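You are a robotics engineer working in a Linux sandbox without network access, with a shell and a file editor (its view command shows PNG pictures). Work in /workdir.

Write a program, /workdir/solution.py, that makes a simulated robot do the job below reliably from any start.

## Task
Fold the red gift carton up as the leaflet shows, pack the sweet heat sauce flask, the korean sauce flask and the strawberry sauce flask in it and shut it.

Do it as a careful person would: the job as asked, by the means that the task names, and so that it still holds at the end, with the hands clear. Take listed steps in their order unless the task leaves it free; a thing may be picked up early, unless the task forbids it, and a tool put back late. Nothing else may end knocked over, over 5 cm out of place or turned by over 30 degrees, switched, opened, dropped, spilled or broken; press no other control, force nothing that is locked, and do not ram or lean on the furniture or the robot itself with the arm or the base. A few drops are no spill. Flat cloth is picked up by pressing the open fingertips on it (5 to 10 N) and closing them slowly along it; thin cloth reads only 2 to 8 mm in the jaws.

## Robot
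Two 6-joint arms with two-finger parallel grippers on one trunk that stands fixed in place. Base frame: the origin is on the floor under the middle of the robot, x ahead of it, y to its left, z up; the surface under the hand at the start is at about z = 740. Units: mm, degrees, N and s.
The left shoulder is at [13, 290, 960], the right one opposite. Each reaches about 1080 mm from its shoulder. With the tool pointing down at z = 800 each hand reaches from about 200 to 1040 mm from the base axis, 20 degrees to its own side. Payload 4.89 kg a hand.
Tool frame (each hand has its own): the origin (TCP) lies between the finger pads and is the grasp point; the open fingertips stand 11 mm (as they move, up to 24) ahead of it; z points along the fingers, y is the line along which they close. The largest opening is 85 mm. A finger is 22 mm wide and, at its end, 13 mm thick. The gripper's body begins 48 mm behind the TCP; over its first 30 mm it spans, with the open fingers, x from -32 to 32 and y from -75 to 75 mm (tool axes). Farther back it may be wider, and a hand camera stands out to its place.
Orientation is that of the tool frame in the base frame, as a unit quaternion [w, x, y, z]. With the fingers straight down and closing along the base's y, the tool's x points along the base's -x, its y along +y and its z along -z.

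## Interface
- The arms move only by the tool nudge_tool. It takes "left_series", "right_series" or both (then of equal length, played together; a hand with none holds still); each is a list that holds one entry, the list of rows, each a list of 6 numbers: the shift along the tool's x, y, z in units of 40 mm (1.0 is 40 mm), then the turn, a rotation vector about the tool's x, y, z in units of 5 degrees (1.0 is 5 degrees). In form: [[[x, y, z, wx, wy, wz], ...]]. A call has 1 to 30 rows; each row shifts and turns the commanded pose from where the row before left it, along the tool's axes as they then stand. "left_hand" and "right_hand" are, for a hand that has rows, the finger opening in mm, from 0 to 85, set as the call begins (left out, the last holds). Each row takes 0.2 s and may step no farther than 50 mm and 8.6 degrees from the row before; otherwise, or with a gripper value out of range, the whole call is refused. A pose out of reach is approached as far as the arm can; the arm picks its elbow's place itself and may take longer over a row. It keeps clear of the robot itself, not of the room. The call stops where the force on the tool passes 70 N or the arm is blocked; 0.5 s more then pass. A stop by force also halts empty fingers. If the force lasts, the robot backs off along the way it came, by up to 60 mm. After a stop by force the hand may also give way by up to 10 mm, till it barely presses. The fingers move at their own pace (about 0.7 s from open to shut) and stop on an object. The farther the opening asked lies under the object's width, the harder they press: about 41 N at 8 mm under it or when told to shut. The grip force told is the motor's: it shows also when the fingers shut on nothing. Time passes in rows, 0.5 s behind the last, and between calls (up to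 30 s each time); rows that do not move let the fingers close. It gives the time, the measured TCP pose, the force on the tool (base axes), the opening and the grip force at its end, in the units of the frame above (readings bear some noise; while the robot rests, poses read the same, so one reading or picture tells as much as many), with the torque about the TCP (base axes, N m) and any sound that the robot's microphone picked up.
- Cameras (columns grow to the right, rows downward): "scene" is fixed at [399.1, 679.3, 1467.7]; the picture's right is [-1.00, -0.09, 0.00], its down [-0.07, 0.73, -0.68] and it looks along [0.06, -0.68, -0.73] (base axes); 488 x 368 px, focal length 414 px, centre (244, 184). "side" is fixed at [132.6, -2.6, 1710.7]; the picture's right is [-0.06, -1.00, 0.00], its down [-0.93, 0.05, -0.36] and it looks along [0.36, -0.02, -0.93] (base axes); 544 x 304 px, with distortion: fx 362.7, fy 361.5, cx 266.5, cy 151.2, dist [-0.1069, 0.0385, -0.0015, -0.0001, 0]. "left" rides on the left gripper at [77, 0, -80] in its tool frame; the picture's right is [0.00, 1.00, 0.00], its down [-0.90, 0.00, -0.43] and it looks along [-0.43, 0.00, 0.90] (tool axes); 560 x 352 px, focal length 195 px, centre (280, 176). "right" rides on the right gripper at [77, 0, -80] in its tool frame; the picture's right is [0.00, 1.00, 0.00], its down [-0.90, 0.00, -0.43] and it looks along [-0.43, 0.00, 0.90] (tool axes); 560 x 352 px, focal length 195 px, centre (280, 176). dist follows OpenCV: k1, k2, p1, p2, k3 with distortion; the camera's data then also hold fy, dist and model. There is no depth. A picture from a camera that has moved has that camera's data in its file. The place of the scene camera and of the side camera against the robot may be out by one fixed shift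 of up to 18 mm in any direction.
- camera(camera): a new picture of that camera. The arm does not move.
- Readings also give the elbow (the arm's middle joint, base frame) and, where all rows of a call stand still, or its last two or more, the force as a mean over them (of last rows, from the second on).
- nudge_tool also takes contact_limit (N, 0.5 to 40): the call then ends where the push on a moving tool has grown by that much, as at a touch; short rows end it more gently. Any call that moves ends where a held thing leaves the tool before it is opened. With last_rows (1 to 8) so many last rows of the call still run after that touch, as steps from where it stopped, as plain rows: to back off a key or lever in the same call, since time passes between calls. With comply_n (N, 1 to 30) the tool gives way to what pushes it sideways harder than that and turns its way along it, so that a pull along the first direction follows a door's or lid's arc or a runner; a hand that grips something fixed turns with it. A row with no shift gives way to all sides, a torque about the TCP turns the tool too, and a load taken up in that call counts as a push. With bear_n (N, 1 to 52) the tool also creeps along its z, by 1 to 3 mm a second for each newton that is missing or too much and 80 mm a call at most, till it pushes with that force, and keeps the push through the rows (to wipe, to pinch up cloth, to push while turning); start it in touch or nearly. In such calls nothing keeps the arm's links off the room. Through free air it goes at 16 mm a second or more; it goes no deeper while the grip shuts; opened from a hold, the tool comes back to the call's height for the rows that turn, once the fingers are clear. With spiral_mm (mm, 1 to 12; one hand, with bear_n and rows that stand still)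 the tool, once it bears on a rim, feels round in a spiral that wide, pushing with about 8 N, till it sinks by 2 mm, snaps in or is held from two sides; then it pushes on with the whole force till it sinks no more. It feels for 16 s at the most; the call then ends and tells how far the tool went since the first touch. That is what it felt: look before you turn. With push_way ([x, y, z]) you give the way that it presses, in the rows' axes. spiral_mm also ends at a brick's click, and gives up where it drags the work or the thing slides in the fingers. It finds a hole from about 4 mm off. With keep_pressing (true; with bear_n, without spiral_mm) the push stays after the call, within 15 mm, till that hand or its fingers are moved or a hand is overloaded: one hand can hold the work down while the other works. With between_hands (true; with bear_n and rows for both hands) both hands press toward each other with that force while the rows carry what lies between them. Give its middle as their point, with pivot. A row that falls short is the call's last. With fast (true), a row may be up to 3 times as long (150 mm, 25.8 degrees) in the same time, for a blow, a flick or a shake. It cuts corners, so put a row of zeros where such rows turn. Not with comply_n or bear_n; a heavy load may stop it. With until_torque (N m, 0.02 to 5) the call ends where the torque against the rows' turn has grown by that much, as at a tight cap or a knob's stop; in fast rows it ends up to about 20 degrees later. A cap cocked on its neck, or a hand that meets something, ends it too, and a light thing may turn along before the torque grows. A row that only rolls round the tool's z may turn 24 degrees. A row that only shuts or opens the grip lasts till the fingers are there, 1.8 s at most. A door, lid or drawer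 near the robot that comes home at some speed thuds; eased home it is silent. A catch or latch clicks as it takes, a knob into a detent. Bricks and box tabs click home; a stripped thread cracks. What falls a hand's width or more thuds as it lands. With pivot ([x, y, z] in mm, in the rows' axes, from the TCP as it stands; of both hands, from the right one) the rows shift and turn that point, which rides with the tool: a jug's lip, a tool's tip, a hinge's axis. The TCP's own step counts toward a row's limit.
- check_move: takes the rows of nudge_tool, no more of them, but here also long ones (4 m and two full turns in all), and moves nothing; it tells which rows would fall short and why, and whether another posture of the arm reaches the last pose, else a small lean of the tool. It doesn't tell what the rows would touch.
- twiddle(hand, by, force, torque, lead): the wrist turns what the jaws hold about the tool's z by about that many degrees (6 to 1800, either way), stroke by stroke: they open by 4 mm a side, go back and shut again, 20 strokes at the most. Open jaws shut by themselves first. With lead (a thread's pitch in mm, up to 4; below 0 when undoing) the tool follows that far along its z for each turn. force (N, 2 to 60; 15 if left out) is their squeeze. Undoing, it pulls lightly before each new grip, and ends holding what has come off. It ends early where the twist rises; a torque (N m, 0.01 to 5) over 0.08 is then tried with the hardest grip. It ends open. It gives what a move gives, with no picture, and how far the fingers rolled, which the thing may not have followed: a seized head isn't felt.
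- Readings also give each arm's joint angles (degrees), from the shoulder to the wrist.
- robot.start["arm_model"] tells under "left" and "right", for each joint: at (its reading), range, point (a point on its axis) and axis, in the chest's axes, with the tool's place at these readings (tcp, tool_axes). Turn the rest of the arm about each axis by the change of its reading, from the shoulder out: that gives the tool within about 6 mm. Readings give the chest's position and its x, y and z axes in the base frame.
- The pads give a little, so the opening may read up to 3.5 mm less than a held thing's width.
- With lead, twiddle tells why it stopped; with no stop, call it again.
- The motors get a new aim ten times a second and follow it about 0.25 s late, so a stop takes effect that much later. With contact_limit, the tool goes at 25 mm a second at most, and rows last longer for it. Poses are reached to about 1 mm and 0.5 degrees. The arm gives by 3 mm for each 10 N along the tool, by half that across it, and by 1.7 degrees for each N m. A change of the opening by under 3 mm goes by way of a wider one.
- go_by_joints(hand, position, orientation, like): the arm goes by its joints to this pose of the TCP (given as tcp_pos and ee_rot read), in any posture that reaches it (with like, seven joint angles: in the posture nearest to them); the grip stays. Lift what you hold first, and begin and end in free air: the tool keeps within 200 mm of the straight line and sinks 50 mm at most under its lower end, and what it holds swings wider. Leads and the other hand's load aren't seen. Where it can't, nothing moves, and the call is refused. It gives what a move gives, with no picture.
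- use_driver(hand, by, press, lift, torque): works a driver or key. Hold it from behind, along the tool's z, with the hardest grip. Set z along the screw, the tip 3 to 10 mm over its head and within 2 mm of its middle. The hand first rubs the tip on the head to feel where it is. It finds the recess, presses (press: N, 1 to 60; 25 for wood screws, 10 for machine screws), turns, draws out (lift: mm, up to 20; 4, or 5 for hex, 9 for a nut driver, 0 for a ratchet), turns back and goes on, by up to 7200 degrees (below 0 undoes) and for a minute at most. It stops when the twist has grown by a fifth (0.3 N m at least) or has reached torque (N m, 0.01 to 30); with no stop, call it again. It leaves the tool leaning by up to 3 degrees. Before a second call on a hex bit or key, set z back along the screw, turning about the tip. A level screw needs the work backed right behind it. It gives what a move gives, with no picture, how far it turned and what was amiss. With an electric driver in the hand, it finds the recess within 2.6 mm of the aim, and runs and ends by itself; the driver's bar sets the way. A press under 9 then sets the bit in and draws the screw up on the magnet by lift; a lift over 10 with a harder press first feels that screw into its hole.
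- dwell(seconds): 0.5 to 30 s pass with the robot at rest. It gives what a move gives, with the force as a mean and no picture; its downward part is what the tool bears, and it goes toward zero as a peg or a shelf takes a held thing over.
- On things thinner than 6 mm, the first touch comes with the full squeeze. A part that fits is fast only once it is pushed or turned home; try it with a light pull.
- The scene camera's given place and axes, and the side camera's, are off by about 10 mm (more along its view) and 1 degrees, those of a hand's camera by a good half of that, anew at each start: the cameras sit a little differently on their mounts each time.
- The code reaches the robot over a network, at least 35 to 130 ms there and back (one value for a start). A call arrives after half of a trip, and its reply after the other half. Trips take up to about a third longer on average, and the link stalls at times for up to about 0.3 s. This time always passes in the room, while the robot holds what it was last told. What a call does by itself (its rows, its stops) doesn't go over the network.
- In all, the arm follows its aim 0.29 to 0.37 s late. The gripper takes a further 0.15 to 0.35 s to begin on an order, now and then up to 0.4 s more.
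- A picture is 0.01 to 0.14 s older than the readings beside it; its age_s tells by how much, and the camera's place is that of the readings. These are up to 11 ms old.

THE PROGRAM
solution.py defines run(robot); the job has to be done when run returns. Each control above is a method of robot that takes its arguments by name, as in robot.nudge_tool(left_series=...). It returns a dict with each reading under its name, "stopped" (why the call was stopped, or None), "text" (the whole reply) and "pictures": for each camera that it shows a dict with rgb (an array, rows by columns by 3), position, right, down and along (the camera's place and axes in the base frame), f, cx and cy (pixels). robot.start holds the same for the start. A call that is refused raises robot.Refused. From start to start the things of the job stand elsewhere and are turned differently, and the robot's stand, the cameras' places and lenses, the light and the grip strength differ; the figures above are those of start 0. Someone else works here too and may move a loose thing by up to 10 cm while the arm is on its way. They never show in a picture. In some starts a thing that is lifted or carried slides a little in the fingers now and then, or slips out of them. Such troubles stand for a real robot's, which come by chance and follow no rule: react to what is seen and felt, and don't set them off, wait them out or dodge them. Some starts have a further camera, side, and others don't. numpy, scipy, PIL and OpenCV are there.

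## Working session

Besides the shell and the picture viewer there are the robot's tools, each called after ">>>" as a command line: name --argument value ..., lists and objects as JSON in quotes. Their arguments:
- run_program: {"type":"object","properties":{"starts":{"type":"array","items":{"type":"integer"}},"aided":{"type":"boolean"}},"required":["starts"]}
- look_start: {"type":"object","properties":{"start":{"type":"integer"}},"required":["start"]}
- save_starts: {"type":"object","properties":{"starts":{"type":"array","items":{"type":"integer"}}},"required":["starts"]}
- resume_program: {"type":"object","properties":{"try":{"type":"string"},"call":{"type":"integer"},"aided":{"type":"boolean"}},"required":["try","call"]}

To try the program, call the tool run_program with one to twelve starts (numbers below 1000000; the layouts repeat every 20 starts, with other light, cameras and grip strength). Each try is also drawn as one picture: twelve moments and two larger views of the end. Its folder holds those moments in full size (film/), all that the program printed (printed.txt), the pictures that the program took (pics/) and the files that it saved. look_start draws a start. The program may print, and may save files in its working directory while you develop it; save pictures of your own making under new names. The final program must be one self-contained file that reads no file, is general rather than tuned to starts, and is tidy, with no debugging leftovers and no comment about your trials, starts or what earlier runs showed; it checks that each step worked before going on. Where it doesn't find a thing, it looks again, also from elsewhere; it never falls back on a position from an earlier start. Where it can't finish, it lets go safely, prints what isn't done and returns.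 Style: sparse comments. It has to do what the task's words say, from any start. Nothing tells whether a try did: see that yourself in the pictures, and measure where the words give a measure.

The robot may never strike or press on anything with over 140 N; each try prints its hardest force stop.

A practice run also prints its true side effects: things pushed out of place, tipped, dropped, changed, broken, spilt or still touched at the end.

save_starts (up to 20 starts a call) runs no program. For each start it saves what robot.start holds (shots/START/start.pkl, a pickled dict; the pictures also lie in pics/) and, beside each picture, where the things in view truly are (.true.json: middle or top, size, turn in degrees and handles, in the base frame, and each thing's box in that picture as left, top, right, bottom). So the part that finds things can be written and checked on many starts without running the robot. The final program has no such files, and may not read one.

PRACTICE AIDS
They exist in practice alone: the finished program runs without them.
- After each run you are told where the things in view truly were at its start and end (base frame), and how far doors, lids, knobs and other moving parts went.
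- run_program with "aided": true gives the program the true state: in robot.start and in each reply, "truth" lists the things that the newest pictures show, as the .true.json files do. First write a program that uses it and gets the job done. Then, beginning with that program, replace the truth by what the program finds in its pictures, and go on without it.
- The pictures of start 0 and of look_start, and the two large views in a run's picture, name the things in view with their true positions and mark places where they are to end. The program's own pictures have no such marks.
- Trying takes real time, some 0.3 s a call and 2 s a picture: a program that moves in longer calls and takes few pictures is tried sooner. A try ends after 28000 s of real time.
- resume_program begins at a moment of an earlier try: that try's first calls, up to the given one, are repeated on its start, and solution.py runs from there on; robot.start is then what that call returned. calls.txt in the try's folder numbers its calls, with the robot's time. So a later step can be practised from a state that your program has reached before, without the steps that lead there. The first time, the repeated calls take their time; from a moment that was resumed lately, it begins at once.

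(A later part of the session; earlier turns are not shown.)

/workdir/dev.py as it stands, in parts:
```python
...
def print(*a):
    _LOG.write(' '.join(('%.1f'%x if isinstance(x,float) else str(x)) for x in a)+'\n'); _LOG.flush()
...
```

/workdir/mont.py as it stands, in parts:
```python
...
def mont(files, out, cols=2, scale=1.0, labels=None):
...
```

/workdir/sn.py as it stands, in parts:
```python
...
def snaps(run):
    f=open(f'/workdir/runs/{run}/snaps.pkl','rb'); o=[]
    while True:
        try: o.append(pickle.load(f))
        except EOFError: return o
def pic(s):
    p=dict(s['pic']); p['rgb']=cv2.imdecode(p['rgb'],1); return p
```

```bash
cd /workdir; cat mock.py kin.py sn.py ortho.py mont.py feas.py; ls runs | tail -30; ls -la runs/044_start27; du -sh runs shots
```

```text
"""kinematic stand-in for the robot: catches code errors, refusals and near collisions"""
import numpy as np,sys,pickle,kin,os,json,glob
from scipy.spatial.transform import Rotation as Rot
H={-1:'left',1:'right'}
class Refused(Exception): pass
class Mock:
    Refused=Refused
    def __init__(s,n):
        s.start=pickle.load(open(f'/workdir/shots/{n}/start.pkl','rb')); s.t=0; s.calls=0; s.w={}; s.pics=0
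        s.T={t['name']:t for f in glob.glob(f'/workdir/shots/{n}/pics/*.true.json') for t in json.load(open(f))['things']}
        s.start['truth']=list(s.T.values())
        s.P={h:(np.array(s.start[H[h]+'_tcp_pos']),Rot.from_quat(np.roll(s.start[H[h]+'_ee_rot'],-1)).as_matrix()) for h in H}
        s.g={h:85. for h in H}; s.f={h:np.zeros(3) for h in H}; s.K={h:kin.ik(h,*s.P[h]) for h in H}; s.step=None
    def frames(s):
        f=sys._getframe(); o=[]
        while f:
            if 'solution' in f.f_code.co_filename: o.append(f)
            f=f.f_back
        return o[::-1]
    def job(s): return [f.f_locals['self'] for f in s.frames() if 'self' in f.f_locals and hasattr(f.f_locals['self'],'O')] or [f.f_locals['s'] for f in s.frames() if hasattr(f.f_locals.get('s'),'O')]
    def reply(s,text=''):
        r=dict(time=s.t,stopped=None,text=text,pictures={})
        for h in H:
            p,M=s.P[h]; r.update({H[h]+'_tcp_pos':list(p),H[h]+'_ee_rot':list(np.roll(Rot.from_matrix(M).as_quat(),1)),H[h]+'_force':list(s.f[h]),H[h]+'_finger_gap':s.g[h],H[h]+'_joint angles':[0]*7,H[h]+'_grip_force':0})
        return r
    def note(s,k,v,t,at):
        if k not in s.w or v<s.w[k][0]: s.w[k]=(v,t,at)
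    def flush(s):
        lim=dict(reach=15,own=70,wrist=33,low=10,q7=6,sing=18,q4=3,arms=33,jump=-25,deep=-2790)
        o='  '.join('%s %d %s@%d,%d,%d'%(k,v,t,*at) for k,(v,t,at) in s.w.items() if v<lim[k]); s.w={}
        if o: print('  %5.0f %-22s'%(s.t,s.step),o)
    def nudge_tool(s,left_series=None,right_series=None,left_hand=None,right_hand=None,**o):
        names=[f.f_code.co_name for f in s.frames()]; name='.'.join([n for n in names[1:] if n not in('play','go','<lambda>','f','<module>')][:3])
        if name!=s.step: s.flush(); s.step=name
        S={h:v[0] for h,v in((-1,left_series),(1,right_series)) if v}; n={len(v) for v in S.values()}; assert len(n)==1; n=n.pop(); assert 1<=n<=30
        for h,g in((-1,left_hand),(1,right_hand)):
            if g is not None: assert 0<=g<=85 and h in S; s.g[h]=max(g,50 if 'pack' in names and g==0 else 0)
        J=s.job()[0]
        for h in S:
            p,M=s.P[h]; s.P[h]=(p-M@(M.T@s.f[h]*np.array([.15,.15,.3])),M); s.f[h]=np.zeros(3)
        for i in range(n):
            for h in S:
                r=np.array(S[h][i]); assert np.isfinite(r).all() and np.linalg.norm(r[:3])*40<=50 and np.linalg.norm(r[3:])*5<=8.6,(name,r)
                p,M=s.P[h]; s.P[h]=(p+M@r[:3]*40,M@Rot.from_rotvec(np.radians(r[3:]*5)).as_matrix())
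                old=s.K[h]['q']; k=s.K[h]=kin.ik(h,*s.P[h]); t=H[h][0]; at=J.C.T@(s.P[h][0]-J.O)
                s.note('reach',817-k['D'],t,at); a=kin.own(k); s.note('own',a[0],t+a[1],at); a=kin.low(k); s.note('low',a[0],t+a[1],at); a=kin.wrist(k); s.note('wrist',a[0],t+a[1],at)
                s.note('q7',175-abs(k['q'][5]),t,at); s.note('sing',90-abs(k['q'][4]-90),t,at); a=kin.deep(k); s.note('deep',-a[0],t+a[1],at); s.note('q4',164-k['q'][2],t,at); s.note('jump',-abs(k['q']-old).max(),t,at)
            if i%2==(n-1)%2: s.note('arms',*kin.apart(s.K[-1],s.K[1]),at)
        if 'bear_n' in o:
            for h in S:
                p,M=s.P[h]; s.f[h]=-M@np.array(o.get('push_way',[0,0,1.]))*o['bear_n']
        s.t+=n*.2+.7; s.calls+=1
        return s.reply('click' if 'latch' in names and s.g[list(S)[0]]<12 else '')
    def go_by_joints(s,**a): s.t+=1; return s.reply()
    def dwell(s,seconds): s.t+=seconds; return s.reply()
    def camera(s,camera):
        s.pics+=1; r=s.reply(); J=s.job()[0]; c=s.T['red gift carton']
        if J.O[2]: c.update(centre=[*J.O[:2],741],yaw=np.degrees(np.arctan2(J.C[1,0],J.C[0,0])))
        for k,v in dict(front_wall=88,back_wall=85,left_outer_wall=90,right_outer_wall=90,lid=-42).items(): k='red gift carton '+k.replace('_',' '); s.T[k]=dict(name=k,now=v)
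        r['truth']=list(s.T.values()); r['pictures']={camera:dict(rgb=np.zeros((4,4,3),np.uint8))}; return r
if __name__=='__main__':
    os.chdir('/tmp'); src=open('/workdir/solution.py').read()
    for n in sys.argv[1:]:
        print('start',n); g={}; exec(compile(src,'solution.py','exec'),g); m=Mock(int(n)); g['run'](m); m.flush(); print('  end',round(m.t),'s',m.calls,'calls',m.pics,'pictures',[l for l in open('/tmp/log.txt') if 'FAIL' in l])
import numpy as np
def ik(s,p,M):
    """joint angles and capsules of arm s for a TCP pose"""
    m=np.array([1,s,1.]); B=np.array([60,-420,959.8])
    p=p*m; z=M[:,2]*m; x=M[:,0]*m; y=M[:,1]*m
    W=p-242*z-B; h=np.hypot(*W[:2])
    q1=np.arctan2(W[1],W[0])-np.arcsin(min(1,132/h))
    r=np.array([np.cos(q1),np.sin(q1),0]); t=np.array([-r[1],r[0],0]); e=np.array([0,0,1.])
    d=-np.cross(t,z); q6=np.degrees(np.arccos(z@t)); d/=np.linalg.norm(d)
    w2=W-100*d; w1=w2-127*t; a,b=w1@r,w1[2]; D=np.hypot(a,b)
    c=(D*D-425**2-392**2)/(2*425*392); q4=np.arccos(np.clip(c,-1,1))
    q2=np.arctan2(a,b)-np.arctan2(392*np.sin(q4),425+392*np.cos(q4))
    el=425*(np.sin(q2)*r+np.cos(q2)*e)
    q5=np.degrees(q2+q4-np.arctan2(-d[2],d@r)); q7=np.degrees(np.arctan2(np.cross(-d,x)@z,-d@x))
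    T=p-B
    C=dict(base=(-200*e,20*e,62),sh=(38*t,158*t,60),upper=(138*t,138*t+el,50),elbow=(el+27*t,el+147*t,55),fore=(el+6*t,w1,38),
      w1=(w1-20*t,w1+120*t,40),w2=(w2-10*d,w2+110*d,40),w3=(W-20*z,W+90*z,40),body=(T-140*z,T-85*z,40),
      knuck=(T-55*z-38*y,T-55*z+38*y,22),cam=(T-96*z+78*x,T-96*z+78*x,24),box=(T-98*z-35*x,T-98*z-35*x,22))
    C={k:((u+B)*m,(v+B)*m,rr) for k,(u,v,rr) in C.items()}
    return dict(q=np.r_[np.degrees([q1,q2,q4]),q5,q6,q7],D=D,h=h,C=C)
def seg(a,b,c,d):
    u,v,w=b-a,d-c,a-c; A,Bb,Cc,D,E=u@u+1e-9,u@v,v@v+1e-9,u@w,v@w
    s=np.clip((Bb*E-Cc*D)/(A*Cc-Bb*Bb+1e-9),0,1); t=np.clip((Bb*s+E)/Cc,0,1); s=np.clip((Bb*t-D)/A,0,1)
    return np.linalg.norm(w+s*u-t*v)
FAR=('fore','w1','w2','w3','body','knuck','cam','box')
def apart(A,B):
    return min((seg(*A['C'][i][:2],*B['C'][j][:2])-A['C'][i][2]-B['C'][j][2]+25*('sh' in(i,j)),i+'-'+j) for i in FAR+('elbow','upper','sh') for j in FAR+('elbow','upper','sh'))
def own(A):
    return min((seg(*A['C'][i][:2],*A['C'][j][:2])-A['C'][i][2]-A['C'][j][2],i+'-'+j) for i in FAR[1:] for j in('base','sh','upper'))
def wrist(A):
    return min((seg(*A['C'][i][:2],*A['C']['fore'][:2])-A['C'][i][2]-38,i+'-fore') for i in FAR[3:])
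def low(A):
    return min((min(A['C'][i][0][2],A['C'][i][1][2])-A['C'][i][2]-740,i) for i in FAR)
def deep(A):
    return max((max(A['C'][i][0][0],A['C'][i][1][0])+A['C'][i][2],i) for i in FAR+('elbow',))
import pickle,cv2,numpy as np
def snaps(run):
    f=open(f'/workdir/runs/{run}/snaps.pkl','rb'); o=[]
    while True:
        try: o.append(pickle.load(f))
        except EOFError: return o
def pic(s):
    p=dict(s['pic']); p['rgb']=cv2.imdecode(p['rgb'],1); return p
import json,cv2,numpy as np,glob,sys
from scipy.optimize import least_squares
def load(f):
    c=json.load(open(f.replace('.png','.json'))); c={k:np.array(v) if isinstance(v,list) else v for k,v in c.items()}
    c['rgb']=cv2.imread(f)[:,:,::-1].copy(); return c
def proj(c,P):
    d=P-c['position']; z=d@c['along']
    x=d@c['right']/z; y=d@c['down']/z
    if 'dist' in c:
        k1,k2,p1,p2,k3=c['dist']; r=x*x+y*y; s=1+k1*r+k2*r*r+k3*r**3
        x,y=x*s+2*p1*x*y+p2*(r+2*x*x),y*s+p1*(r+2*y*y)+2*p2*x*y
    return np.stack([c['cx']+c['f']*x,c['cy']+c.get('fy',c['f'])*y],-1)
def ortho(c,O,yaw,x0,x1,y0,y1,s=4,z=743):
    X,Y=np.meshgrid(np.arange(x0,x1,1/s),np.arange(y1,y0,-1/s)); a=np.radians(yaw)
    P=np.stack([O[0]+X*np.cos(a)-Y*np.sin(a),O[1]+X*np.sin(a)+Y*np.cos(a),X*0+z],-1)
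    uv=(proj(c,P)-0.5).astype(np.float32)
    im=cv2.remap(c['rgb'][:,:,::-1],uv[...,0],uv[...,1],cv2.INTER_CUBIC)
    return np.clip(im*1.5,0,255).astype(np.uint8)
def grid(im,x0,x1,y0,y1,s):
    for x in range(int(np.ceil(x0/10))*10,x1,10):
        for y in range(int(np.ceil(y0/10))*10,y1,10):
            cv2.circle(im,(int((x-x0)*s),int((y1-y)*s)),2 if x%50==0 and y%50==0 else 1,(255,255,0),-1)
        if x%20==0: cv2.putText(im,str(x),(int((x-x0)*s)-10,12),0,.4,(255,255,255))
    for y in range(int(np.ceil(y0/20))*20,y1,20): cv2.putText(im,str(y),(0,int((y1-y)*s)+4),0,.4,(255,255,255))
    return im
if __name__=='__main__':
    from mont import mont
    R='runs/002_start0/pics/'
    o=[]
    for f,box in(('035',(-245,-55,-130,70)),('033',(55,245,-100,100)),('040',(-140,50,-20,180)),('042',(-145,45,100,300))):
        o.append(grid(ortho(load(R+f+'_left.png'),(472.2,132.4),-77,*box,s=4.8),*box,4.8))
    mont(o,'v/a.png',2,1)
import sys, cv2, numpy as np
def mont(files, out, cols=2, scale=1.0, labels=None):
    ims=[cv2.imread(f) if isinstance(f,str) else f for f in files]
    ims=[cv2.resize(i,None,fx=scale,fy=scale,interpolation=cv2.INTER_CUBIC) for i in ims]
    h=max(i.shape[0] for i in ims); w=max(i.shape[1] for i in ims)
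    rows=(len(ims)+cols-1)//cols
    M=np.zeros((rows*h,cols*w,3),np.uint8)
    for k,i in enumerate(ims):
        r,c=divmod(k,cols); M[r*h:r*h+i.shape[0],c*w:c*w+i.shape[1]]=i
        if labels: cv2.putText(M,str(labels[k]),(c*w+4,r*h+16),cv2.FONT_HERSHEY_SIMPLEX,0.5,(0,255,255),1)
    cv2.imwrite(out,M)
if __name__=='__main__':
    out=sys.argv[1]; cols=int(sys.argv[2]); sc=float(sys.argv[3]); fs=sys.argv[4:]
    mont(fs,out,cols,sc,[f[-28:] for f in fs])
import numpy as np,sys,pickle
from dry import *
n_=lambda v:np.linalg.norm(v,axis=-1)
def ikv(s,p,M):
    m=np.array([1,s,1.]); B=np.array([60,-420,959.8])
    p=p*m; z=M[...,2]*m; x=M[...,0]*m; y=M[...,1]*m
    W=p-242*z-B; h=n_(W[...,:2])
    q1=np.arctan2(W[...,1],W[...,0])-np.arcsin(np.minimum(1,132/h))
    r=np.stack([np.cos(q1),np.sin(q1),q1*0],-1); t=np.stack([-r[...,1],r[...,0],q1*0],-1); e=np.array([0,0,1.])+0*r
    d=-np.cross(t,z); q6=np.degrees(np.arccos((z*t).sum(-1))); d/=n_(d)[...,None]
    w2=W-100*d; w1=w2-127*t; a,b=(w1*r).sum(-1),w1[...,2]; D=np.hypot(a,b)
    q4=np.arccos(np.clip((D*D-425**2-392**2)/(2*425*392),-1,1))
    q2=np.arctan2(a,b)-np.arctan2(392*np.sin(q4),425+392*np.cos(q4))
    el=425*(np.sin(q2)[...,None]*r+np.cos(q2)[...,None]*e)
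    q7=np.degrees(np.arctan2((np.cross(-d,x)*z).sum(-1),(-d*x).sum(-1)))
    T=p-B
    C=dict(base=(-200*e,20*e,62),sh=(38*t,158*t,60),upper=(138*t,138*t+el,50),elbow=(el+27*t,el+147*t,55),fore=(el+6*t,w1,38),
      w1=(w1-20*t,w1+120*t,40),w2=(w2-10*d,w2+110*d,40),w3=(W-20*z,W+90*z,40),body=(T-140*z,T-85*z,40),
      knuck=(T-55*z-38*y,T-55*z+38*y,22),cam=(T-96*z+78*x,T-96*z+78*x,24),box=(T-98*z-35*x,T-98*z-35*x,22))
    return dict(D=D,h=h,q4=np.degrees(q4),q6=q6,q7=q7,C={k:((u+B)*m,(v+B)*m,rr) for k,(u,v,rr) in C.items()})
def segv(A,B):
    a,b,r1=A; c,d,r2=B; dot=lambda u,v:(u*v).sum(-1)
    u,v,w=b-a,d-c,a-c; A,Bb,Cc,D,E=dot(u,u)+1e-9,dot(u,v),dot(v,v)+1e-9,dot(u,w),dot(v,w)
    s=np.clip((Bb*E-Cc*D)/(A*Cc-Bb*Bb+1e-9),0,1); t=np.clip((Bb*s+E)/Cc,0,1); s=np.clip((Bb*t-D)/A,0,1)
    return n_(w+s[...,None]*u-t[...,None]*v)-r1-r2
class Rec(Dry):
    moving=False
    def travel(s,*a,**k):
        s.moving=True; super().travel(*a,**k); s.moving=False
    def play(s,ways,gaps=None,step=42,astep=7.5,wait=0,still=0,loaded=False,**o):
        s.gap.update(gaps or {})
        ps={h:s.split(*s.P[h],ways[h] or [s.P[h]],42,12) for h in ways}; n=max(map(len,ps.values()))
        if 'push_way' in o: s.f=-s.P[list(ways)[0]][1]@vec(*o['push_way'])*o['bear_n']
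        for i in range(n):
            for h in ways: s.P[h]=ps[h][min(i,len(ps[h])-1)]
            if s.moving and 3<i<n-5: continue
            f=[(s.C.T@(s.P[h][0]-s.O),s.C.T@s.P[h][1]) for h in HAND]
            if s.log and i<n-1 and all(n_(a[0]-b[0])<12 and abs(a[1]-b[1]).max()<.1 for a,b in zip(f,s.log[-1])): continue
            s.log.append(f)
        return dict(stopped=None,text='')
def record(steps_,pre=''):
    b=Rec(510,230,-88); b.log=[]; out={}
    for st in filter(None,pre.split(';')): eval('b.'+st)
    for st in steps_.split(';'):
        b.log=[]; eval('b.'+st)
        out[st]={h:(np.array([f[i][0] for f in b.log]),np.array([f[i][1] for f in b.log])) for i,h in enumerate(HAND)}
    return out
FAR=kin.FAR
def margins(rec,x,y,yaw,leaf=None,pair=False):
    """rec: {hand:(p,M)}; returns name -> (value, who, carton place)"""
    C=turn(EZ,yaw); O=vec(x,y,TABLE); out={}; K={}
    def note(k,v,who,h):
        i=np.argmin(v)
        if k not in out or v[i]<out[k][0]: out[k]=(v[i],HAND[h][0]+who,rec[h][0][i])
    for h in HAND:
        k=K[h]=ikv(h,O+rec[h][0]@C.T,C@rec[h][1]); c=k['C']
        note('reach',817-k['D'],'',h); note('q7',175-abs(k['q7']),'',h); note('sing',90-abs(k['q6']-90),'',h)
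        for i in('w1','w2','w3','cam'):
            for j in('base','sh','upper'): note('own',segv(c[i],c[j]),i+'-'+j,h)
        for i in('cam','box','body'): note('wrist',segv(c[i],c['fore']),i,h)
        for i in FAR[1:]:
            note('deep',x-np.maximum(c[i][0][:,0],c[i][1][:,0])-c[i][2],i,h)
            if leaf is not None:
                for P in c[i][:2]:
                    a=vec(leaf[0]-97,0,740); b=vec(leaf[0]+97,0,1005); u=b-a
                    t=np.clip((P-a)@u/(u@u),0,1); Q=a+t[:,None]*u; Q[:,1]=np.clip(P[:,1],leaf[1]-215,leaf[1]+215)
                    note('leaf',n_(P-Q)-c[i][2],i,h)
    if pair:
        for i in FAR[:4]+('upper','sh','elbow'):
            for j in FAR:
                note('arms',segv(K[L]['C'][i],K[R]['C'][j])+25*(i=='sh'),i+'-'+j,L); note('arms',segv(K[R]['C'][i],K[L]['C'][j])+25*(i=='sh'),i+'-'+j,R)
    return out
def join(recs): return {h:tuple(np.concatenate([r[h][i] for r in recs]) for i in(0,1)) for h in HAND}
LIM=dict(reach=20,own=70,wrist=30,q7=8,sing=18,arms=36,leaf=20)
def chart(rec,yaws,xs,ys,leaf=None):
    print('     '+' | '.join(('yaw %d'%w).ljust(4*len(ys)-1) for w in yaws)); print('     '+' | '.join(' '.join('%3d'%y for y in ys) for w in yaws))
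    for x in xs:
        row=[]
        for w in yaws:
            r=[]
            for y in ys:
                m=margins(rec,x,y,w,leaf,True); k=min((k for k in m if k in LIM),key=lambda k:m[k][0]-LIM[k]); d=m[k][0]-LIM[k]
                r.append('  .' if d>=0 else '%s%2d'%(k[0],min(99,-d)))
            row.append(' '.join(r))
        print('%4d'%x,' | '.join(row))
    print('deep',[int(-margins(rec,500,250,w)['deep'][0]) for w in yaws])
def why(r,*P,leaf=None):
    for i in r:
        m={a:(int(v[0]),v[1],v[2].round().astype(int).tolist()) for a,v in margins(r[i],*P,leaf,True).items() if a!='deep' and v[0]<LIM[a]}
        if m: print(P,i,m)
if __name__=='__main__':
    r=record('front_wall()','travel({s:(vec(s*138,0,60),tool(-EY),0) for s in HAND})')
    chart(r['front_wall()'],(-105,-90,-75,-60),range(560,459,-20),range(170,371,40))
    for P in((505,250,-88),(505,362,-83),(525,362,-80)): why(r,*P)
033_start60
034_start0
035_start0
036_start0
037_start0
038_start0
039_start21
039_start27
039_start33
039_start38
040_start21
040_start27
040_start33
040_start38
041_start21
041_start27
041_start33
041_start38
042_start21
042_start27
042_start33
042_start38
043_start21
043_start27
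043_start33
043_start38
044_start20
044_start21
044_start27
044_start38
total 18540
drwxr-xr-x  4 agent agent     4096 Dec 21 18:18 .
drwxr-xr-x 94 agent agent     4096 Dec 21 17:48 ..
-rw-r--r--  1 agent agent    11022 Jan  1  1970 calls.txt
drwxr-xr-x  2 agent agent     4096 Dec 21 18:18 film
-rw-r--r--  1 agent agent  1498529 Jan  1  1970 film.png
-rw-r--r--  1 agent agent    11596 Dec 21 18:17 log.txt
drwxr-xr-x  2 agent agent    20480 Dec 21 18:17 pics
-rw-r--r--  1 agent agent        0 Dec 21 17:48 printed.txt
-rw-r--r--  1 agent agent 17382112 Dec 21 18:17 snaps.pkl
-rw-r--r--  1 agent agent    35609 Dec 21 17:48 solution.py
764M	runs
78M	shots
```

```bash
cd /workdir; cat runs/044_start27/log.txt | cut -c1-170
```

```text
ANG start #2 0.0 [403.0, 247.0, 741.0] -81.0 0 
ANG survey #5 2.0 [403.0, 247.0, 741.0] -81.0 0 
dragged l [-100.9   85.4    2.4] F [-4.3 -3.2 17.7] g 0.0 11.8
dragged r [135.7  -0.6   2.5] F [-3.8 -6.9 14.9] g 0.0 11.8
ANG drag #16 12.7 [415.0, 241.0, 742.0] -77.0 0 
edge l [ -0.1 298.1   1.6] F [1.  8.5 0.5] g 0.0 42.7
rise 20 l [ -0.2 295.8  24. ] F [ 1.4 15.1  1.1] g 0.0 | 0 0 -77  l=6 tf=7
rise 44 l [ -0.4 279.6  46.4] F [-0.7  7.3  3. ] g 0.0 | 0 0 -77  l=0 tf=45
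rise 59 l [ -0.3 264.9  56.1] F [-1.2  7.3  8. ] g 0.0 | 0 0 -77  tf=62
flap l [ -0.1 272.8  53.2] F [ 0.  -0.2  0.1] g 49.9 | 0 0 -77  rwt=2 tf=28
pinch l [  0.2 231.6  34.6] F [-0.2 -1.   0.5] g 2.9 | 0 0 -77  l=5 tf=64
up l [ -0.5 -69.6 155.9] F [ 1.1 -0.4  1.9] g 2.9 | 0 0 -77  bw=127 tf=-17
down l [  0.4 129.3 182.7] F [ 1.2 -2.2 -1.9] g 2.9 | 0 0 -77  bw=62 tf=17
slid l [  0.8 127.5 149.8] F [0.2 0.5 0.1] g 26.3 | 0 0 -77  bw=64 l=2 tf=4
deep l [  0.5 122.1 150. ] F [2.3 1.2 1.8] g 2.8 | 0 0 -77  tf=1
flipped l [  0.5 113.  145.5] F [-0.7  4.8  7.3] g 3.2 | 0 0 -77  bw=87 l=-36 tf=-2
153 l [  0.8  -0.5 137.2] F [ 3.9  0.1 28.3] g 3.2 | 0 0 -77  bw=144 lbe=-12 l=-57 rbe=-12
pressed l [  0.6  -2.1 108.8] F [ 1.6  3.2 40.7] g 3.2 | 0 0 -77  bw=166 lbe=-79 l=-86 rbe=-79 tf=4
back l [  0.3 113.1 136.7] F [3. 0. 3.] g 3.2 | 0 0 -77  bw=94 lbe=-40 l=-49 rbe=-40
ANG back #86 103.8 [415.0, 242.0, 742.0] -77.0 0 bw=85 l=-41 rbe=-40 rwt=3 tf=2
   STOP stopped in row 3 (right hand): the held thing left the tool; the commanded pose is now the measured one
   anchor 1.8 [0.  0.1 0. ]
dragged l [-137.5   -0.8    2.3] F [-0.7 -7.  13.7] g 0.2 124.5
dragged r [136.6  -2.5   2.4] F [ 0.5 -5.5 16.5] g 0.2 124.5
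ANG drag #100 125.5 [515.0, 250.0, 742.0] -85.0 0 lbe=-38 rbe=-39
edge r [ -30.7 -129.4    0.1] F [ 0.3 -7.3  2. ] g 0.2 144.2
rise 20 r [ -30.6 -124.9   23.4] F [  0.5 -11.8   0.8] g 0.2 | -1 4 -85  bw=79 fw=20 lbe=-36 rbe=-36
rise 44 r [ -30.7 -108.5   50.1] F [-0.5 -9.   4.8] g 0.2 | -2 5 -85  fw=45
rise 59 r [-30.9 -92.2  62.6] F [ 1.6 -7.2  9.3] g 0.2 | -2 5 -85  fw=61
126 r [-28.3 -32.3  49.5] F [-0.8 -2.4  2.1] g 0.2 | -2 5 -85  fw=118 lwt=2
pressed r [-34.4  22.9  18.9] F [ 2.7  5.  34.5] g 0.2 | -2 6 -85  fw=166 lfe=-79 rfe=-79
free r [-28.4 -91.1  53.5] F [ 0.  -0.6 -0.4] g 0.2 | -2 6 -85  fw=92 lfe=-40 rfe=-40
ANG front #136 180.8 [521.0, 253.0, 742.0] -85.0 0 bw=80 fw=92 lbe=-36 lfe=-40 lwt=2 l=-41 rbe=-36 rfe=-40
fork l [-109.    56.7   37.3] F [-0.1  0.3 -0.3] g 7.0 | 0 0 -85  bw=87 lbe=-5
154 l [-45.   35.6  45.6] F [-6.5 -3.9  2. ] g 10.0 | 0 1 -86 t2 lbe=148 l=-66 row=2
free l [-83.   30.7  91.2] F [-0.3 -0.3  0.1] g 9.6 | 0 1 -86  bw=79 lbe=78 l=-46 row=0
fork l [-109.   -63.4   43.5] F [-2.5  0.6  0.4] g 3.2 | 0 1 -86 t1 fw=82 lfe=-16
154 l [-43.5 -36.4  45.9] F [-0.1  0.7 -0.7] g 6.7 | 0 2 -86  bw=81 fw=80 lfe=150
free l [-82.  -32.3  90.3] F [-0.2  0.3  0.2] g 9.6 | 0 2 -86  lfe=80
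ANG left ears #170 235.4 [523.0, 254.0, 742.0] -86.0 0 fw=80 lbe=78 lfe=80 rbe=-36 rfe=-40 rwt=3
   STOP stopped in row 3 (right hand): the held thing left the tool; the commanded pose is now the measured one
fork r [108.   56.6  37.7] F [ 0.3  0.5 -0.1] g 5.5 | 0 0 -86  bw=86 rbe=-3 rwt=1
154 r [46.5 35.8 44.9] F [ 7.7 -3.3 -0.3] g 12.6 | 0 0 -86 t3 bw=88 low=3 l=-72 rbe=145
free r [81.3 30.3 90.9] F [ 0.4 -0.2  0.1] g 9.8 | 0 0 -86  bw=71 low=0 l=-46 rbe=77
fork r [106.9 -63.5  43. ] F [-0.  -0.4  0.1] g 6.7 | 0 0 -86  fw=86 rfe=-22
154 r [ 51.8 -33.   48.3] F [21.4  2.4  6.5] g 4.7 | -2 4 -84 t1 fw=84 rfe=145
free r [ 78.5 -32.1  90.1] F [ 0.1 -0.2 -0.8] g 10.1 | -3 2 -85  fw=77 rfe=76
ANG right ears #203 287.5 [525.0, 258.0, 742.0] -85.0 0 fw=77 lbe=78 lfe=80 lwt=3 rbe=77 rfe=76
edge l [-241.1    0.3    0.4] F [-8.9 -0.4  0.5] g 27.9 304.2
rise 20 l [-235.7    0.5   27. ] F [-11.   -0.6   2.8] g 27.9 | 0 1 -85  liw=12 lwt=11
rise 44 l [-219.     0.1   51.5] F [-7.3 -0.3  5.1] g 28.1 | 0 1 -85  liw=36
rise 59 l [-204.2    0.3   61.1] F [-6.4 -2.   9.3] g 28.1 | 0 1 -85  liw=57 lwt=6
[44. 30. 22.] l [-164.3    0.2   93.6] F [-0.1 -0.8  0.2] g 0.5 | 0 1 -85  liw=29 low=43 lwt=2
ANG left outer #230 326.4 [527.0, 259.0, 741.0] -85.0 0 bw=71 fw=77 lbe=78 lfe=80 liw=27 low=36 rbe=77 rfe=76
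edge r [242.1   0.6   0.1] F [ 9.7 -1.   2.5] g 27.9 344.7
rise 20 r [236.7   0.5  26.4] F [10.6  1.3  3. ] g 27.9 | 1 0 -85  riw=12 rwt=11
rise 44 r [219.7   0.5  51.2] F [ 7.  -0.5  4.6] g 27.9 | 0 0 -85  riw=36 rwt=12
rise 59 r [203.7   1.   61.5] F [ 6.2 -0.9  8.3] g 27.9 | 0 0 -85  riw=58 rwt=7
[44. 30. 22.] r [164.6  -1.   95.2] F [0.1 0.4 0.2] g 0.0 | 1 1 -85  riw=29 row=43 rwt=2
ANG right outer #257 366.9 [529.0, 258.0, 741.0] -85.0 0 bw=71 fw=76 lbe=78 lfe=80 low=35 rbe=77 rfe=76 riw=27 row=35
[86. 68. 26.] r [82.7  1.1 84.6] F [1.6 1.  0.3] g 66.4 | 0 0 -86  rbe=90 rfe=90 riw=48 row=90 rwt=10
[90. 92. 20.] r [67.  -0.8 68.6] F [ 0.3 -0.5  2. ] g 66.4 | 0 0 -86  rbe=99 rfe=103 riw=72 row=93 rwt=15
narrow r [63.7  0.4 60.6] F [0.6 1.8 1.4] g 48.5 | 0 0 -86  rbe=89 rfe=89 riw=94 row=89
ear l [-81.5  30.   50.1] F [-0.3 -0.1  0.2] g 3.0 | 0 0 -85  lbe=88 riw=98 rwt=11
seated l [-81.   12.8  38.9] F [-0.4  0.4  1.2] g 3.0 | 0 -1 -84  
eased l [-81.2  18.7  44.1] F [-1.1 -0.2 -0.1] g 3.0 | 0 0 -84  
left l [-82.1  17.1  89.2] F [ 0.9 -0.3  0. ] g 26.1 | 0 0 -85  bw=83 lbe=78
ear l [-81.6 -30.6  49.7] F [ 0.2  0.2 -0.2] g 2.7 | -1 -1 -85  lfe=88 row=87
seated l [-80.6 -18.7  42.5] F [-0.5  0.8  0.7] g 2.7 | 0 -1 -85 t1 fw=92
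eased l [-80.1 -22.6  45.3] F [ 0.2  0.2 -1.3] g 2.7 | 0 -1 -84 t1 fw=87
left l [-79.7 -21.5  89.3] F [ 0.4 -0.3  0.4] g 26.1 | -1 0 -84  lfe=80
held l [-29.5  -0.4   2.4] F [-0.  -8.  34.6] g 0.0 | -1 0 -84  low=33
down r [61.9  0.4 36.1] F [-0.  -0.1  1. ] g 48.4 | -1 0 -84  riw=125
   STOP stopped in row 2 (right hand): the held thing left the tool; the commanded pose is now the measured one
   STOP stopped in row 2 (right hand): the held thing left the tool; the commanded pose is now the measured one
gap 16 r [77.3 -0.4 32.9] F [-5.   0.7 -1.9] g 16.9 | 0 0 -85  riw=127 row=90 rwt=43
lean r [79.2 21.5 26.1] F [-4.9 -2.2  2.7] g 16.9 | 0 0 -85  riw=125 rwt=50
pressed 17 20 r [79.  22.4 14. ] F [-0.8 -2.3 19.9] g 16.2 | 0 0 -85  riw=106 rwt=70
pressed 10 46 r [78.5 22.7 13.6] F [ 1.5 -4.9 45.1] g 11.6 | 0 0 -85  riw=108
pressed 4 20 r [79.6 22.6 13.6] F [-1.3 -2.3 20.3] g 9.8 | 0 0 -85  
   TXT heard: click
pressed 13 48 r [77.8 22.3 11.1] F [ 0.2 -3.7 37.6] g 13.7 | 0 0 -84  rbe=91 riw=87 rwt=92
pressed 0 35 r [79.6 22.4 11. ] F [ 1.8 -3.5 35.2] g 9.9 | 0 0 -84  rbe=89
[86. 68. 26.] l [-83.5   0.4  82.8] F [-1.3 -0.5  0.8] g 66.5 | 0 1 -84 t1 lfe=90 liw=50 low=90 lwt=11
[90. 92. 20.] l [-67.5  -0.2  67.8] F [-0.8  0.8  1.8] g 66.5 | 0 1 -84  liw=77 lwt=14
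narrow l [-62.5   0.2  60.1] F [ 0.2 -0.6  1.3] g 48.3 | 0 1 -84  liw=94
down l [-62.4   0.5  35.9] F [-0.3  0.1  1.5] g 48.3 | 0 1 -84  liw=124 low=89 lwt=11
gap 16 l [-77.3   0.   33.4] F [ 5.8 -0.7 -0.4] g 16.9 | -1 1 -84 t1 liw=128 low=90 lwt=41
   STOP stopped in row 3 (left hand): the held thing left the tool; the commanded pose is now the measured one
lean l [-78.5  20.3  24.8] F [ 3.3 -1.6  2. ] g 16.9 | -1 1 -85  lbe=90 liw=126 lwt=45
pressed 17 20 l [-78.7  20.3  13.3] F [ 4.7 -0.7 19.9] g 17.3 | -1 1 -85  liw=101 rwt=94
pressed 10 46 l [-79.9  20.6  13.3] F [ 2.7 -3.7 45.1] g 14.3 | -1 1 -85  liw=105
pressed 4 20 l [-81.8  21.5  13.4] F [-3.7 -2.  20.3] g 9.6 | -1 2 -85  
   TXT heard: click
pressed 13 48 l [-80.   20.8  10.6] F [-0.7 -0.5 38.6] g 13.0 | -1 2 -85  liw=86
open l [-80.6  19.4  13.1] F [0.5 5.6 8.9] g 36.0 | -1 1 -85  
clear l [-75.2 -13.7  97.8] F [-0.5  1.1  0.2] g 36.0 | -1 1 -85  lwt=93
open r [79.  20.2 16.6] F [-0.6 -0.3  0.6] g 36.0 | -1 0 -88  
clear r [ 75.4 -13.5 100.6] F [-0.2 -0.7  0.1] g 36.0 | -1 0 -88  
ANG slid #368 494.1 [525.0, 237.0, 741.0] -88.0 0 lfe=89 liw=86 low=90 lwt=93 rbe=89 rfe=89 riw=86 row=90 rwt=94
gripped r [443.3 -31.7  11.9] F [ 0.1 -0.   0. ] g 50.0 502.1
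carried r [ -0.6  -3.6 100.4] F [-0.1  0.1 -0.8] g 50.0 509.3
down r [-0.3 -2.4 32.9] F [ 0.5 -0.1 -0.1] g 50.0 512.4
packed r [  1.1  -2.7 110.4] F [ 0.7 -0.   0.9] g 57.2 | 1 2 -87  l=-44
gripped r [389.  -89.5  20.3] F [ 2.2  1.4 25.3] g 0.0 522.9
   STOP stopped in row 3 (right hand): the held thing left the tool; the commanded pose is now the measured one
carried r [-1.5 -5.4 96.2] F [-0.3 -0.2 -0.1] g 0.0 528.0
down r [ 1.7 -2.  33. ] F [0.5 0.4 0.2] g 0.0 531.2
packed r [ -0.2  -2.2 108.7] F [ 0.7 -0.9 -0.3] g 56.9 | 1 2 -87  
gripped r [ 334.2 -156.1   11.9] F [-0.1  0.2  0. ] g 49.8 541.7
carried r [ -0.4  -3.5 100.7] F [-0.4  0.1 -0.9] g 49.8 548.2
down r [-0.3 -2.  43.3] F [-1.3 -0.3 -1. ] g 49.8 550.8
packed r [  0.1  -2.7 110.5] F [ 0.2 -1.2  0.2] g 57.0 | 1 2 -87  
   sweet heat sauce flask [ 0.  1. 11.] 93.0 0
   korean sauce flask [402.7 -73.1  12. ] 45.0 0
   strawberry sauce flask [ 1. -1. 28.] 90.0 0
ANG packed #403 553.4 [528.0, 236.0, 741.0] -87.0 0 bw=84 fw=87 lfe=89 liw=86 low=90 lwt=93 l=-44 rfe=89 riw=86 row=90 rwt=93
forked l [-41.8 154.2 149.2] F [-1.   0.5  0.7] g 70.0 | 0 0 -87  
   STOP stopped in row 9 (left hand): the held thing left the tool; the commanded pose is now the measured one
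raised l [-46.6  58.3 192.3] F [-0.2  1.2  0.6] g 10.0 | -11 -8 -80 t5 l=-3 tf=6
lid taken l [  0.5  59.2 169. ] F [-1.   1.2 11.6] g 3.6 | -8 -2 -85 t3 l=3 tf=1
lid up l [ -1.2  52.  167.1] F [-2.1  0.8  4.4] g 3.1 | -6 0 -87 t1 bw=86 l=6 tf=-3
wing flat r [ 23.5  32.4 128. ] F [ 0.8 -0.2  0. ] g 0.0 | -4 0 -87 t1 rlw=167
wing free r [157.9  25.1 126.9] F [-0.1  0.3 -0.6] g 0.0 | -4 0 -87 t1 rlw=86
let go l [-251.3   55.2  182.4] F [-0.2  0.2  0. ] g 40.0 | -3 0 -88  
lid taken r [  0.3  53.9 167.1] F [-1.6  0.4  3.1] g 2.9 | -3 0 -87  l=4 tf=-1
wing flat l [-24.   32.1 127.8] F [-1.  -1.2  0.4] g 0.1 | -1 -1 -87  llw=167
wing free l [-158.2   23.4  128.7] F [-0.4 -0.2  0.5] g 0.1 | -1 -1 -87  llw=86
ANG wings #451 625.7 [526.0, 237.0, 741.0] -87.0 0 bw=87 liw=86 llw=86 low=90 lwt=93 l=4 rbe=89 riw=86 rlw=86 rwt=93
holding l [-88.8 -13.   70.2] F [ 1.  -4.5 24. ] g 0.1 | 0 0 -87  
flap r [  0.5  77.2 163.6] F [3.6 1.1 5.1] g 2.9 | 0 1 -87  bw=84 l=-19 tf=113
flap free r [ -0.9 -47.7 204.3] F [ 0.2 -0.3 -1.1] g 30.0 | 0 1 -87  l=6 tf=58
ANG flap #467 645.8 [527.0, 238.0, 741.0] -87.0 0 bw=84 fw=87 lbe=89 lfe=89 liw=86 llw=86 low=90 lwt=93 l=6 rlw=86 tf=58
   anchor 1.8 [-0.2  0.3 -0.1]
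astride l [ -9.3  35.6 172.4] F [-0.3  0.   0.6] g 56.4 | 0 0 -87  l=8 tf=70
at 97 76 l [-10.3  18.6 169.7] F [ 0.6 -0.2  0.6] g 56.4 | 0 0 -87  l=17 tf=68
at 110 100 l [-10.    4.2 139.5] F [ 0.6 -0.1  2.4] g 56.4 | 0 0 -87  l=29 tf=91
at 122 122 l [-10.1   7.7 114.1] F [0.6 0.6 6.4] g 55.9 | 0 0 -87  l=38 rlw=89 tf=114
at 140 121 l [-10.1  -4.1  97.2] F [1.  0.3 4.6] g 55.9 | 0 0 -87  bw=86 llw=88 l=55
   STOP stopped in row 3 (left hand): the held thing left the tool; the commanded pose is now the measured one
at 152 118 l [-9.8 -9.4 86.9] F [-0.1 -1.3  0.2] g 57.6 | 0 0 -87  l=63 tf=113
lid 164 l [ -8.7 -27.4  93.4] F [0.6 1.3 1.3] g 56.5 | 0 0 -86  bw=91 l=72 tf=102
lid 175 l [ -9.8 -28.7  83.7] F [ 0.4 -0.6  3.8] g 56.5 | 0 0 -86  l=84 tf=95
shut l [-10.  -24.8  74.4] F [1.7 1.5 8. ] g 57.9 | 0 0 -86  l=92 tf=88
lifted l [-11.  -27.4  99.1] F [-0.1  0.4 -1. ] g 56.4 | 0 0 -86  
ANG shut #518 696.8 [528.0, 238.0, 741.0] -86.0 0 lfe=89 liw=88 llw=89 low=90 lwt=92 l=92 rfe=89 riw=86 rlw=89 row=90 rwt=93
   sweet heat sauce flask [-0.1 -2.  11. ] 93.0 0
   korean sauce flask [400.7 -90.2  12. ] 45.0 0
   strawberry sauce flask [-0.3 -4.  28. ] 90.0 0
```

```bash
cd /workdir; cat > t1.py <<'E'
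from sn import *; from mont import mont
S=snaps('044_start27')
for i,s in enumerate(S):
    t={x['name']:x for x in (s['truth'] or [])}
    k=t.get('korean sauce flask')
    print(i,s['tag'],s['cam'][0],s['n'],k['centre'] if k and 'pack' in s['tag'] else '',end=' | ')
I=[i for i,s in enumerate(S) if s['cam'] in('left','right') and (s['tag'].startswith('travel') or s['tag']=='survey')]
print(len(I))
mont([pic(S[i])['rgb'][:,:,::-1].copy() for i in I[:30]],'v/a.png',5,0.7,['%d %s %s'%(i,S[i]['tag'],S[i]['cam'][0]) for i in I[:30]])
mont([pic(S[i])['rgb'][:,:,::-1].copy() for i in I[30:]],'v/b.png',5,0.7,['%d %s %s'%(i,S[i]['tag'],S[i]['cam'][0]) for i in I[30:]])
E
python3 t1.py
```

```text
0 start s 1  | 1 start s 2  | 2 survey l 4  | 3 survey r 5  | 4 travel drag l 8  | 5 travel drag r 10  | 6 drag l 15  | 7 drag r 16  | 8 travel first l 19  | 9 travel first r 21  | 10 travel first l 24  | 11 travel first r 26  | 12 travel first l 29  | 13 travel first r 31  | 14 travel back_wall r 34  | 15 travel back_wall l 36  | 16 rise 20 l 43  | 17 rise 44 l 45  | 18 rise 59 l 47  | 19 travel back_wall l 52  | 20 travel back_wall r 54  | 21 travel hold_side r 57  | 22 flap l 61  | 23 pinch l 64  | 24 up l 66  | 25 down l 68  | 26 slid l 70  | 27 deep l 73  | 28 flipped l 75  | 29 153 l 77  | 30 153 r 78  | 31 pressed l 80  | 32 pressed r 81  | 33 back l 83  | 34 back s 85  | 35 back s 86  | 36 travel drag l 91  | 37 travel drag r 93  | 38 drag l 99  | 39 drag r 100  | 40 travel front_wall l 103  | 41 travel front_wall r 106  | 42 rise 20 r 113  | 43 rise 44 r 115  | 44 rise 59 r 117  | 45 travel hold_side l 122  | 46 126 r 127  | 47 pressed r 130  | 48 free r 134  | 49 front s 135  | 50 front s 136  | 51 travel first r 139  | 52 travel hold_side r 142  | 53 travel ears l 148  | 54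 fork l 152  | 55 154 l 155  | 56 free l 157  | 57 travel ears l 160  | 58 fork l 163  | 59 154 l 166  | 60 free l 168  | 61 left ears s 169  | 62 left ears s 170  | 63 travel hold_side l 173  | 64 travel ears r 181  | 65 fork r 185  | 66 154 r 188  | 67 free r 190  | 68 travel ears r 193  | 69 fork r 196  | 70 154 r 199  | 71 free r 201  | 72 right ears s 202  | 73 right ears s 203  | 74 travel outer_wall r 207  | 75 travel outer_wall l 209  | 76 rise 20 l 216  | 77 rise 44 l 218  | 78 rise 59 l 220  | 79 travel outer_wall l 224  | 80 [44. 30. 22.] l 227  | 81 left outer s 229  | 82 left outer s 230  | 83 travel outer_wall l 234  | 84 travel outer_wall r 236  | 85 rise 20 r 243  | 86 rise 44 r 245  | 87 rise 59 r 247  | 88 travel outer_wall r 251  | 89 [44. 30. 22.] r 254  | 90 right outer s 256  | 91 right outer s 257  | 92 travel roll r 260  | 93 [86. 68. 26.] r 263  | 94 [90. 92. 20.] r 265  | 95 narrow r 267  | 96 travel seat l 271  | 97 ear l 274  | 98 seated l 276  | 99 eased l 278  | 100 left l 280  | 101 travel seat l 283  | 102 ear l 286  | 103 seated l 288  | 104 eased l 290  | 105 left l 292  | 106 travel sides l 295  | 107 held l 298  | 108 held r 299  | 109 down r 301  | 110 gap 16 r 307  | 111 lean r 309  | 112 pressed 17 20 r 312  | 113 pressed 10 46 r 314  | 114 pressed 4 20 r 316  | 115 pressed 13 48 r 318  | 116 pressed 0 35 r 320  | 117 travel roll l 324  | 118 [86. 68. 26.] l 327  | 119 [90. 92. 20.] l 329  | 120 narrow l 331  | 121 down l 333  | 122 gap 16 l 337  | 123 lean l 340  | 124 pressed 17 20 l 343  | 125 pressed 10 46 l 345  | 126 pressed 4 20 l 347  | 127 pressed 13 48 l 349  | 128 open l 351  | 129 clear l 353  | 130 travel sides l 356  | 131 open r 360  | 132 clear r 362  | 133 travel sides r 365  | 134 slid l 366  | 135 slid r 367  | 136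 slid s 368  | 137 travel pack r 371 [445.0, -155.0, 752.0] | 138 packed r 379 [445.0, -155.0, 752.0] | 139 travel pack r 382 [487.0, -187.0, 752.0] | 140 packed r 390 [466.0, -168.0, 752.0] | 141 travel pack r 393 [466.0, -168.0, 752.0] | 142 packed r 401 [466.0, -168.0, 752.0] | 143 packed s 402 [466.0, -168.0, 752.0] | 144 packed s 403 [466.0, -168.0, 752.0] | 145 travel raise_lid l 406  | 146 travel raise_lid r 408  | 147 forked l 412  | 148 raised l 415  | 149 lid taken l 418  | 150 lid taken r 419  | 151 travel raise_lid r 423  | 152 lid up l 425  | 153 travel wing r 428  | 154 wing flat r 430  | 155 wing free r 432  | 156 let go l 434  | 157 travel take_lid r 438  | 158 lid taken r 442  | 159 travel wing l 445  | 160 wing flat l 447  | 161 wing free l 449  | 162 wings s 450  | 163 wings s 451  | 164 travel flap l 454  | 165 holding l 457  | 166 flap l 461  | 167 flap r 462  | 168 flap free r 465  | 169 flap s 466  | 170 flap s 467  | 171 travel shut r 471  | 172 travel shut l 477  | 173 astride l 479  | 174 astride r 480  | 175 at 97 76 l 482  | 176 at 97 76 r 483  | 177 at 110 100 l 485  | 178 at 110 100 r 486  | 179 at 122 122 l 488  | 180 at 122 122 r 489  | 181 at 140 121 l 491  | 182 at 140 121 r 492  | 183 at 152 118 l 495  | 184 at 152 118 r 496  | 185 lid 164 l 498  | 186 lid 164 r 499  | 187 lid 175 l 501  | 188 lid 175 r 502  | 189 shut l 504  | 190 shut r 505  | 191 lifted l 507  | 192 lifted r 508  | 193 travel shut l 512  | 194 travel shut r 514  | 195 shut l 516  | 196 shut r 517  | 197 shut s 518  | 54
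```

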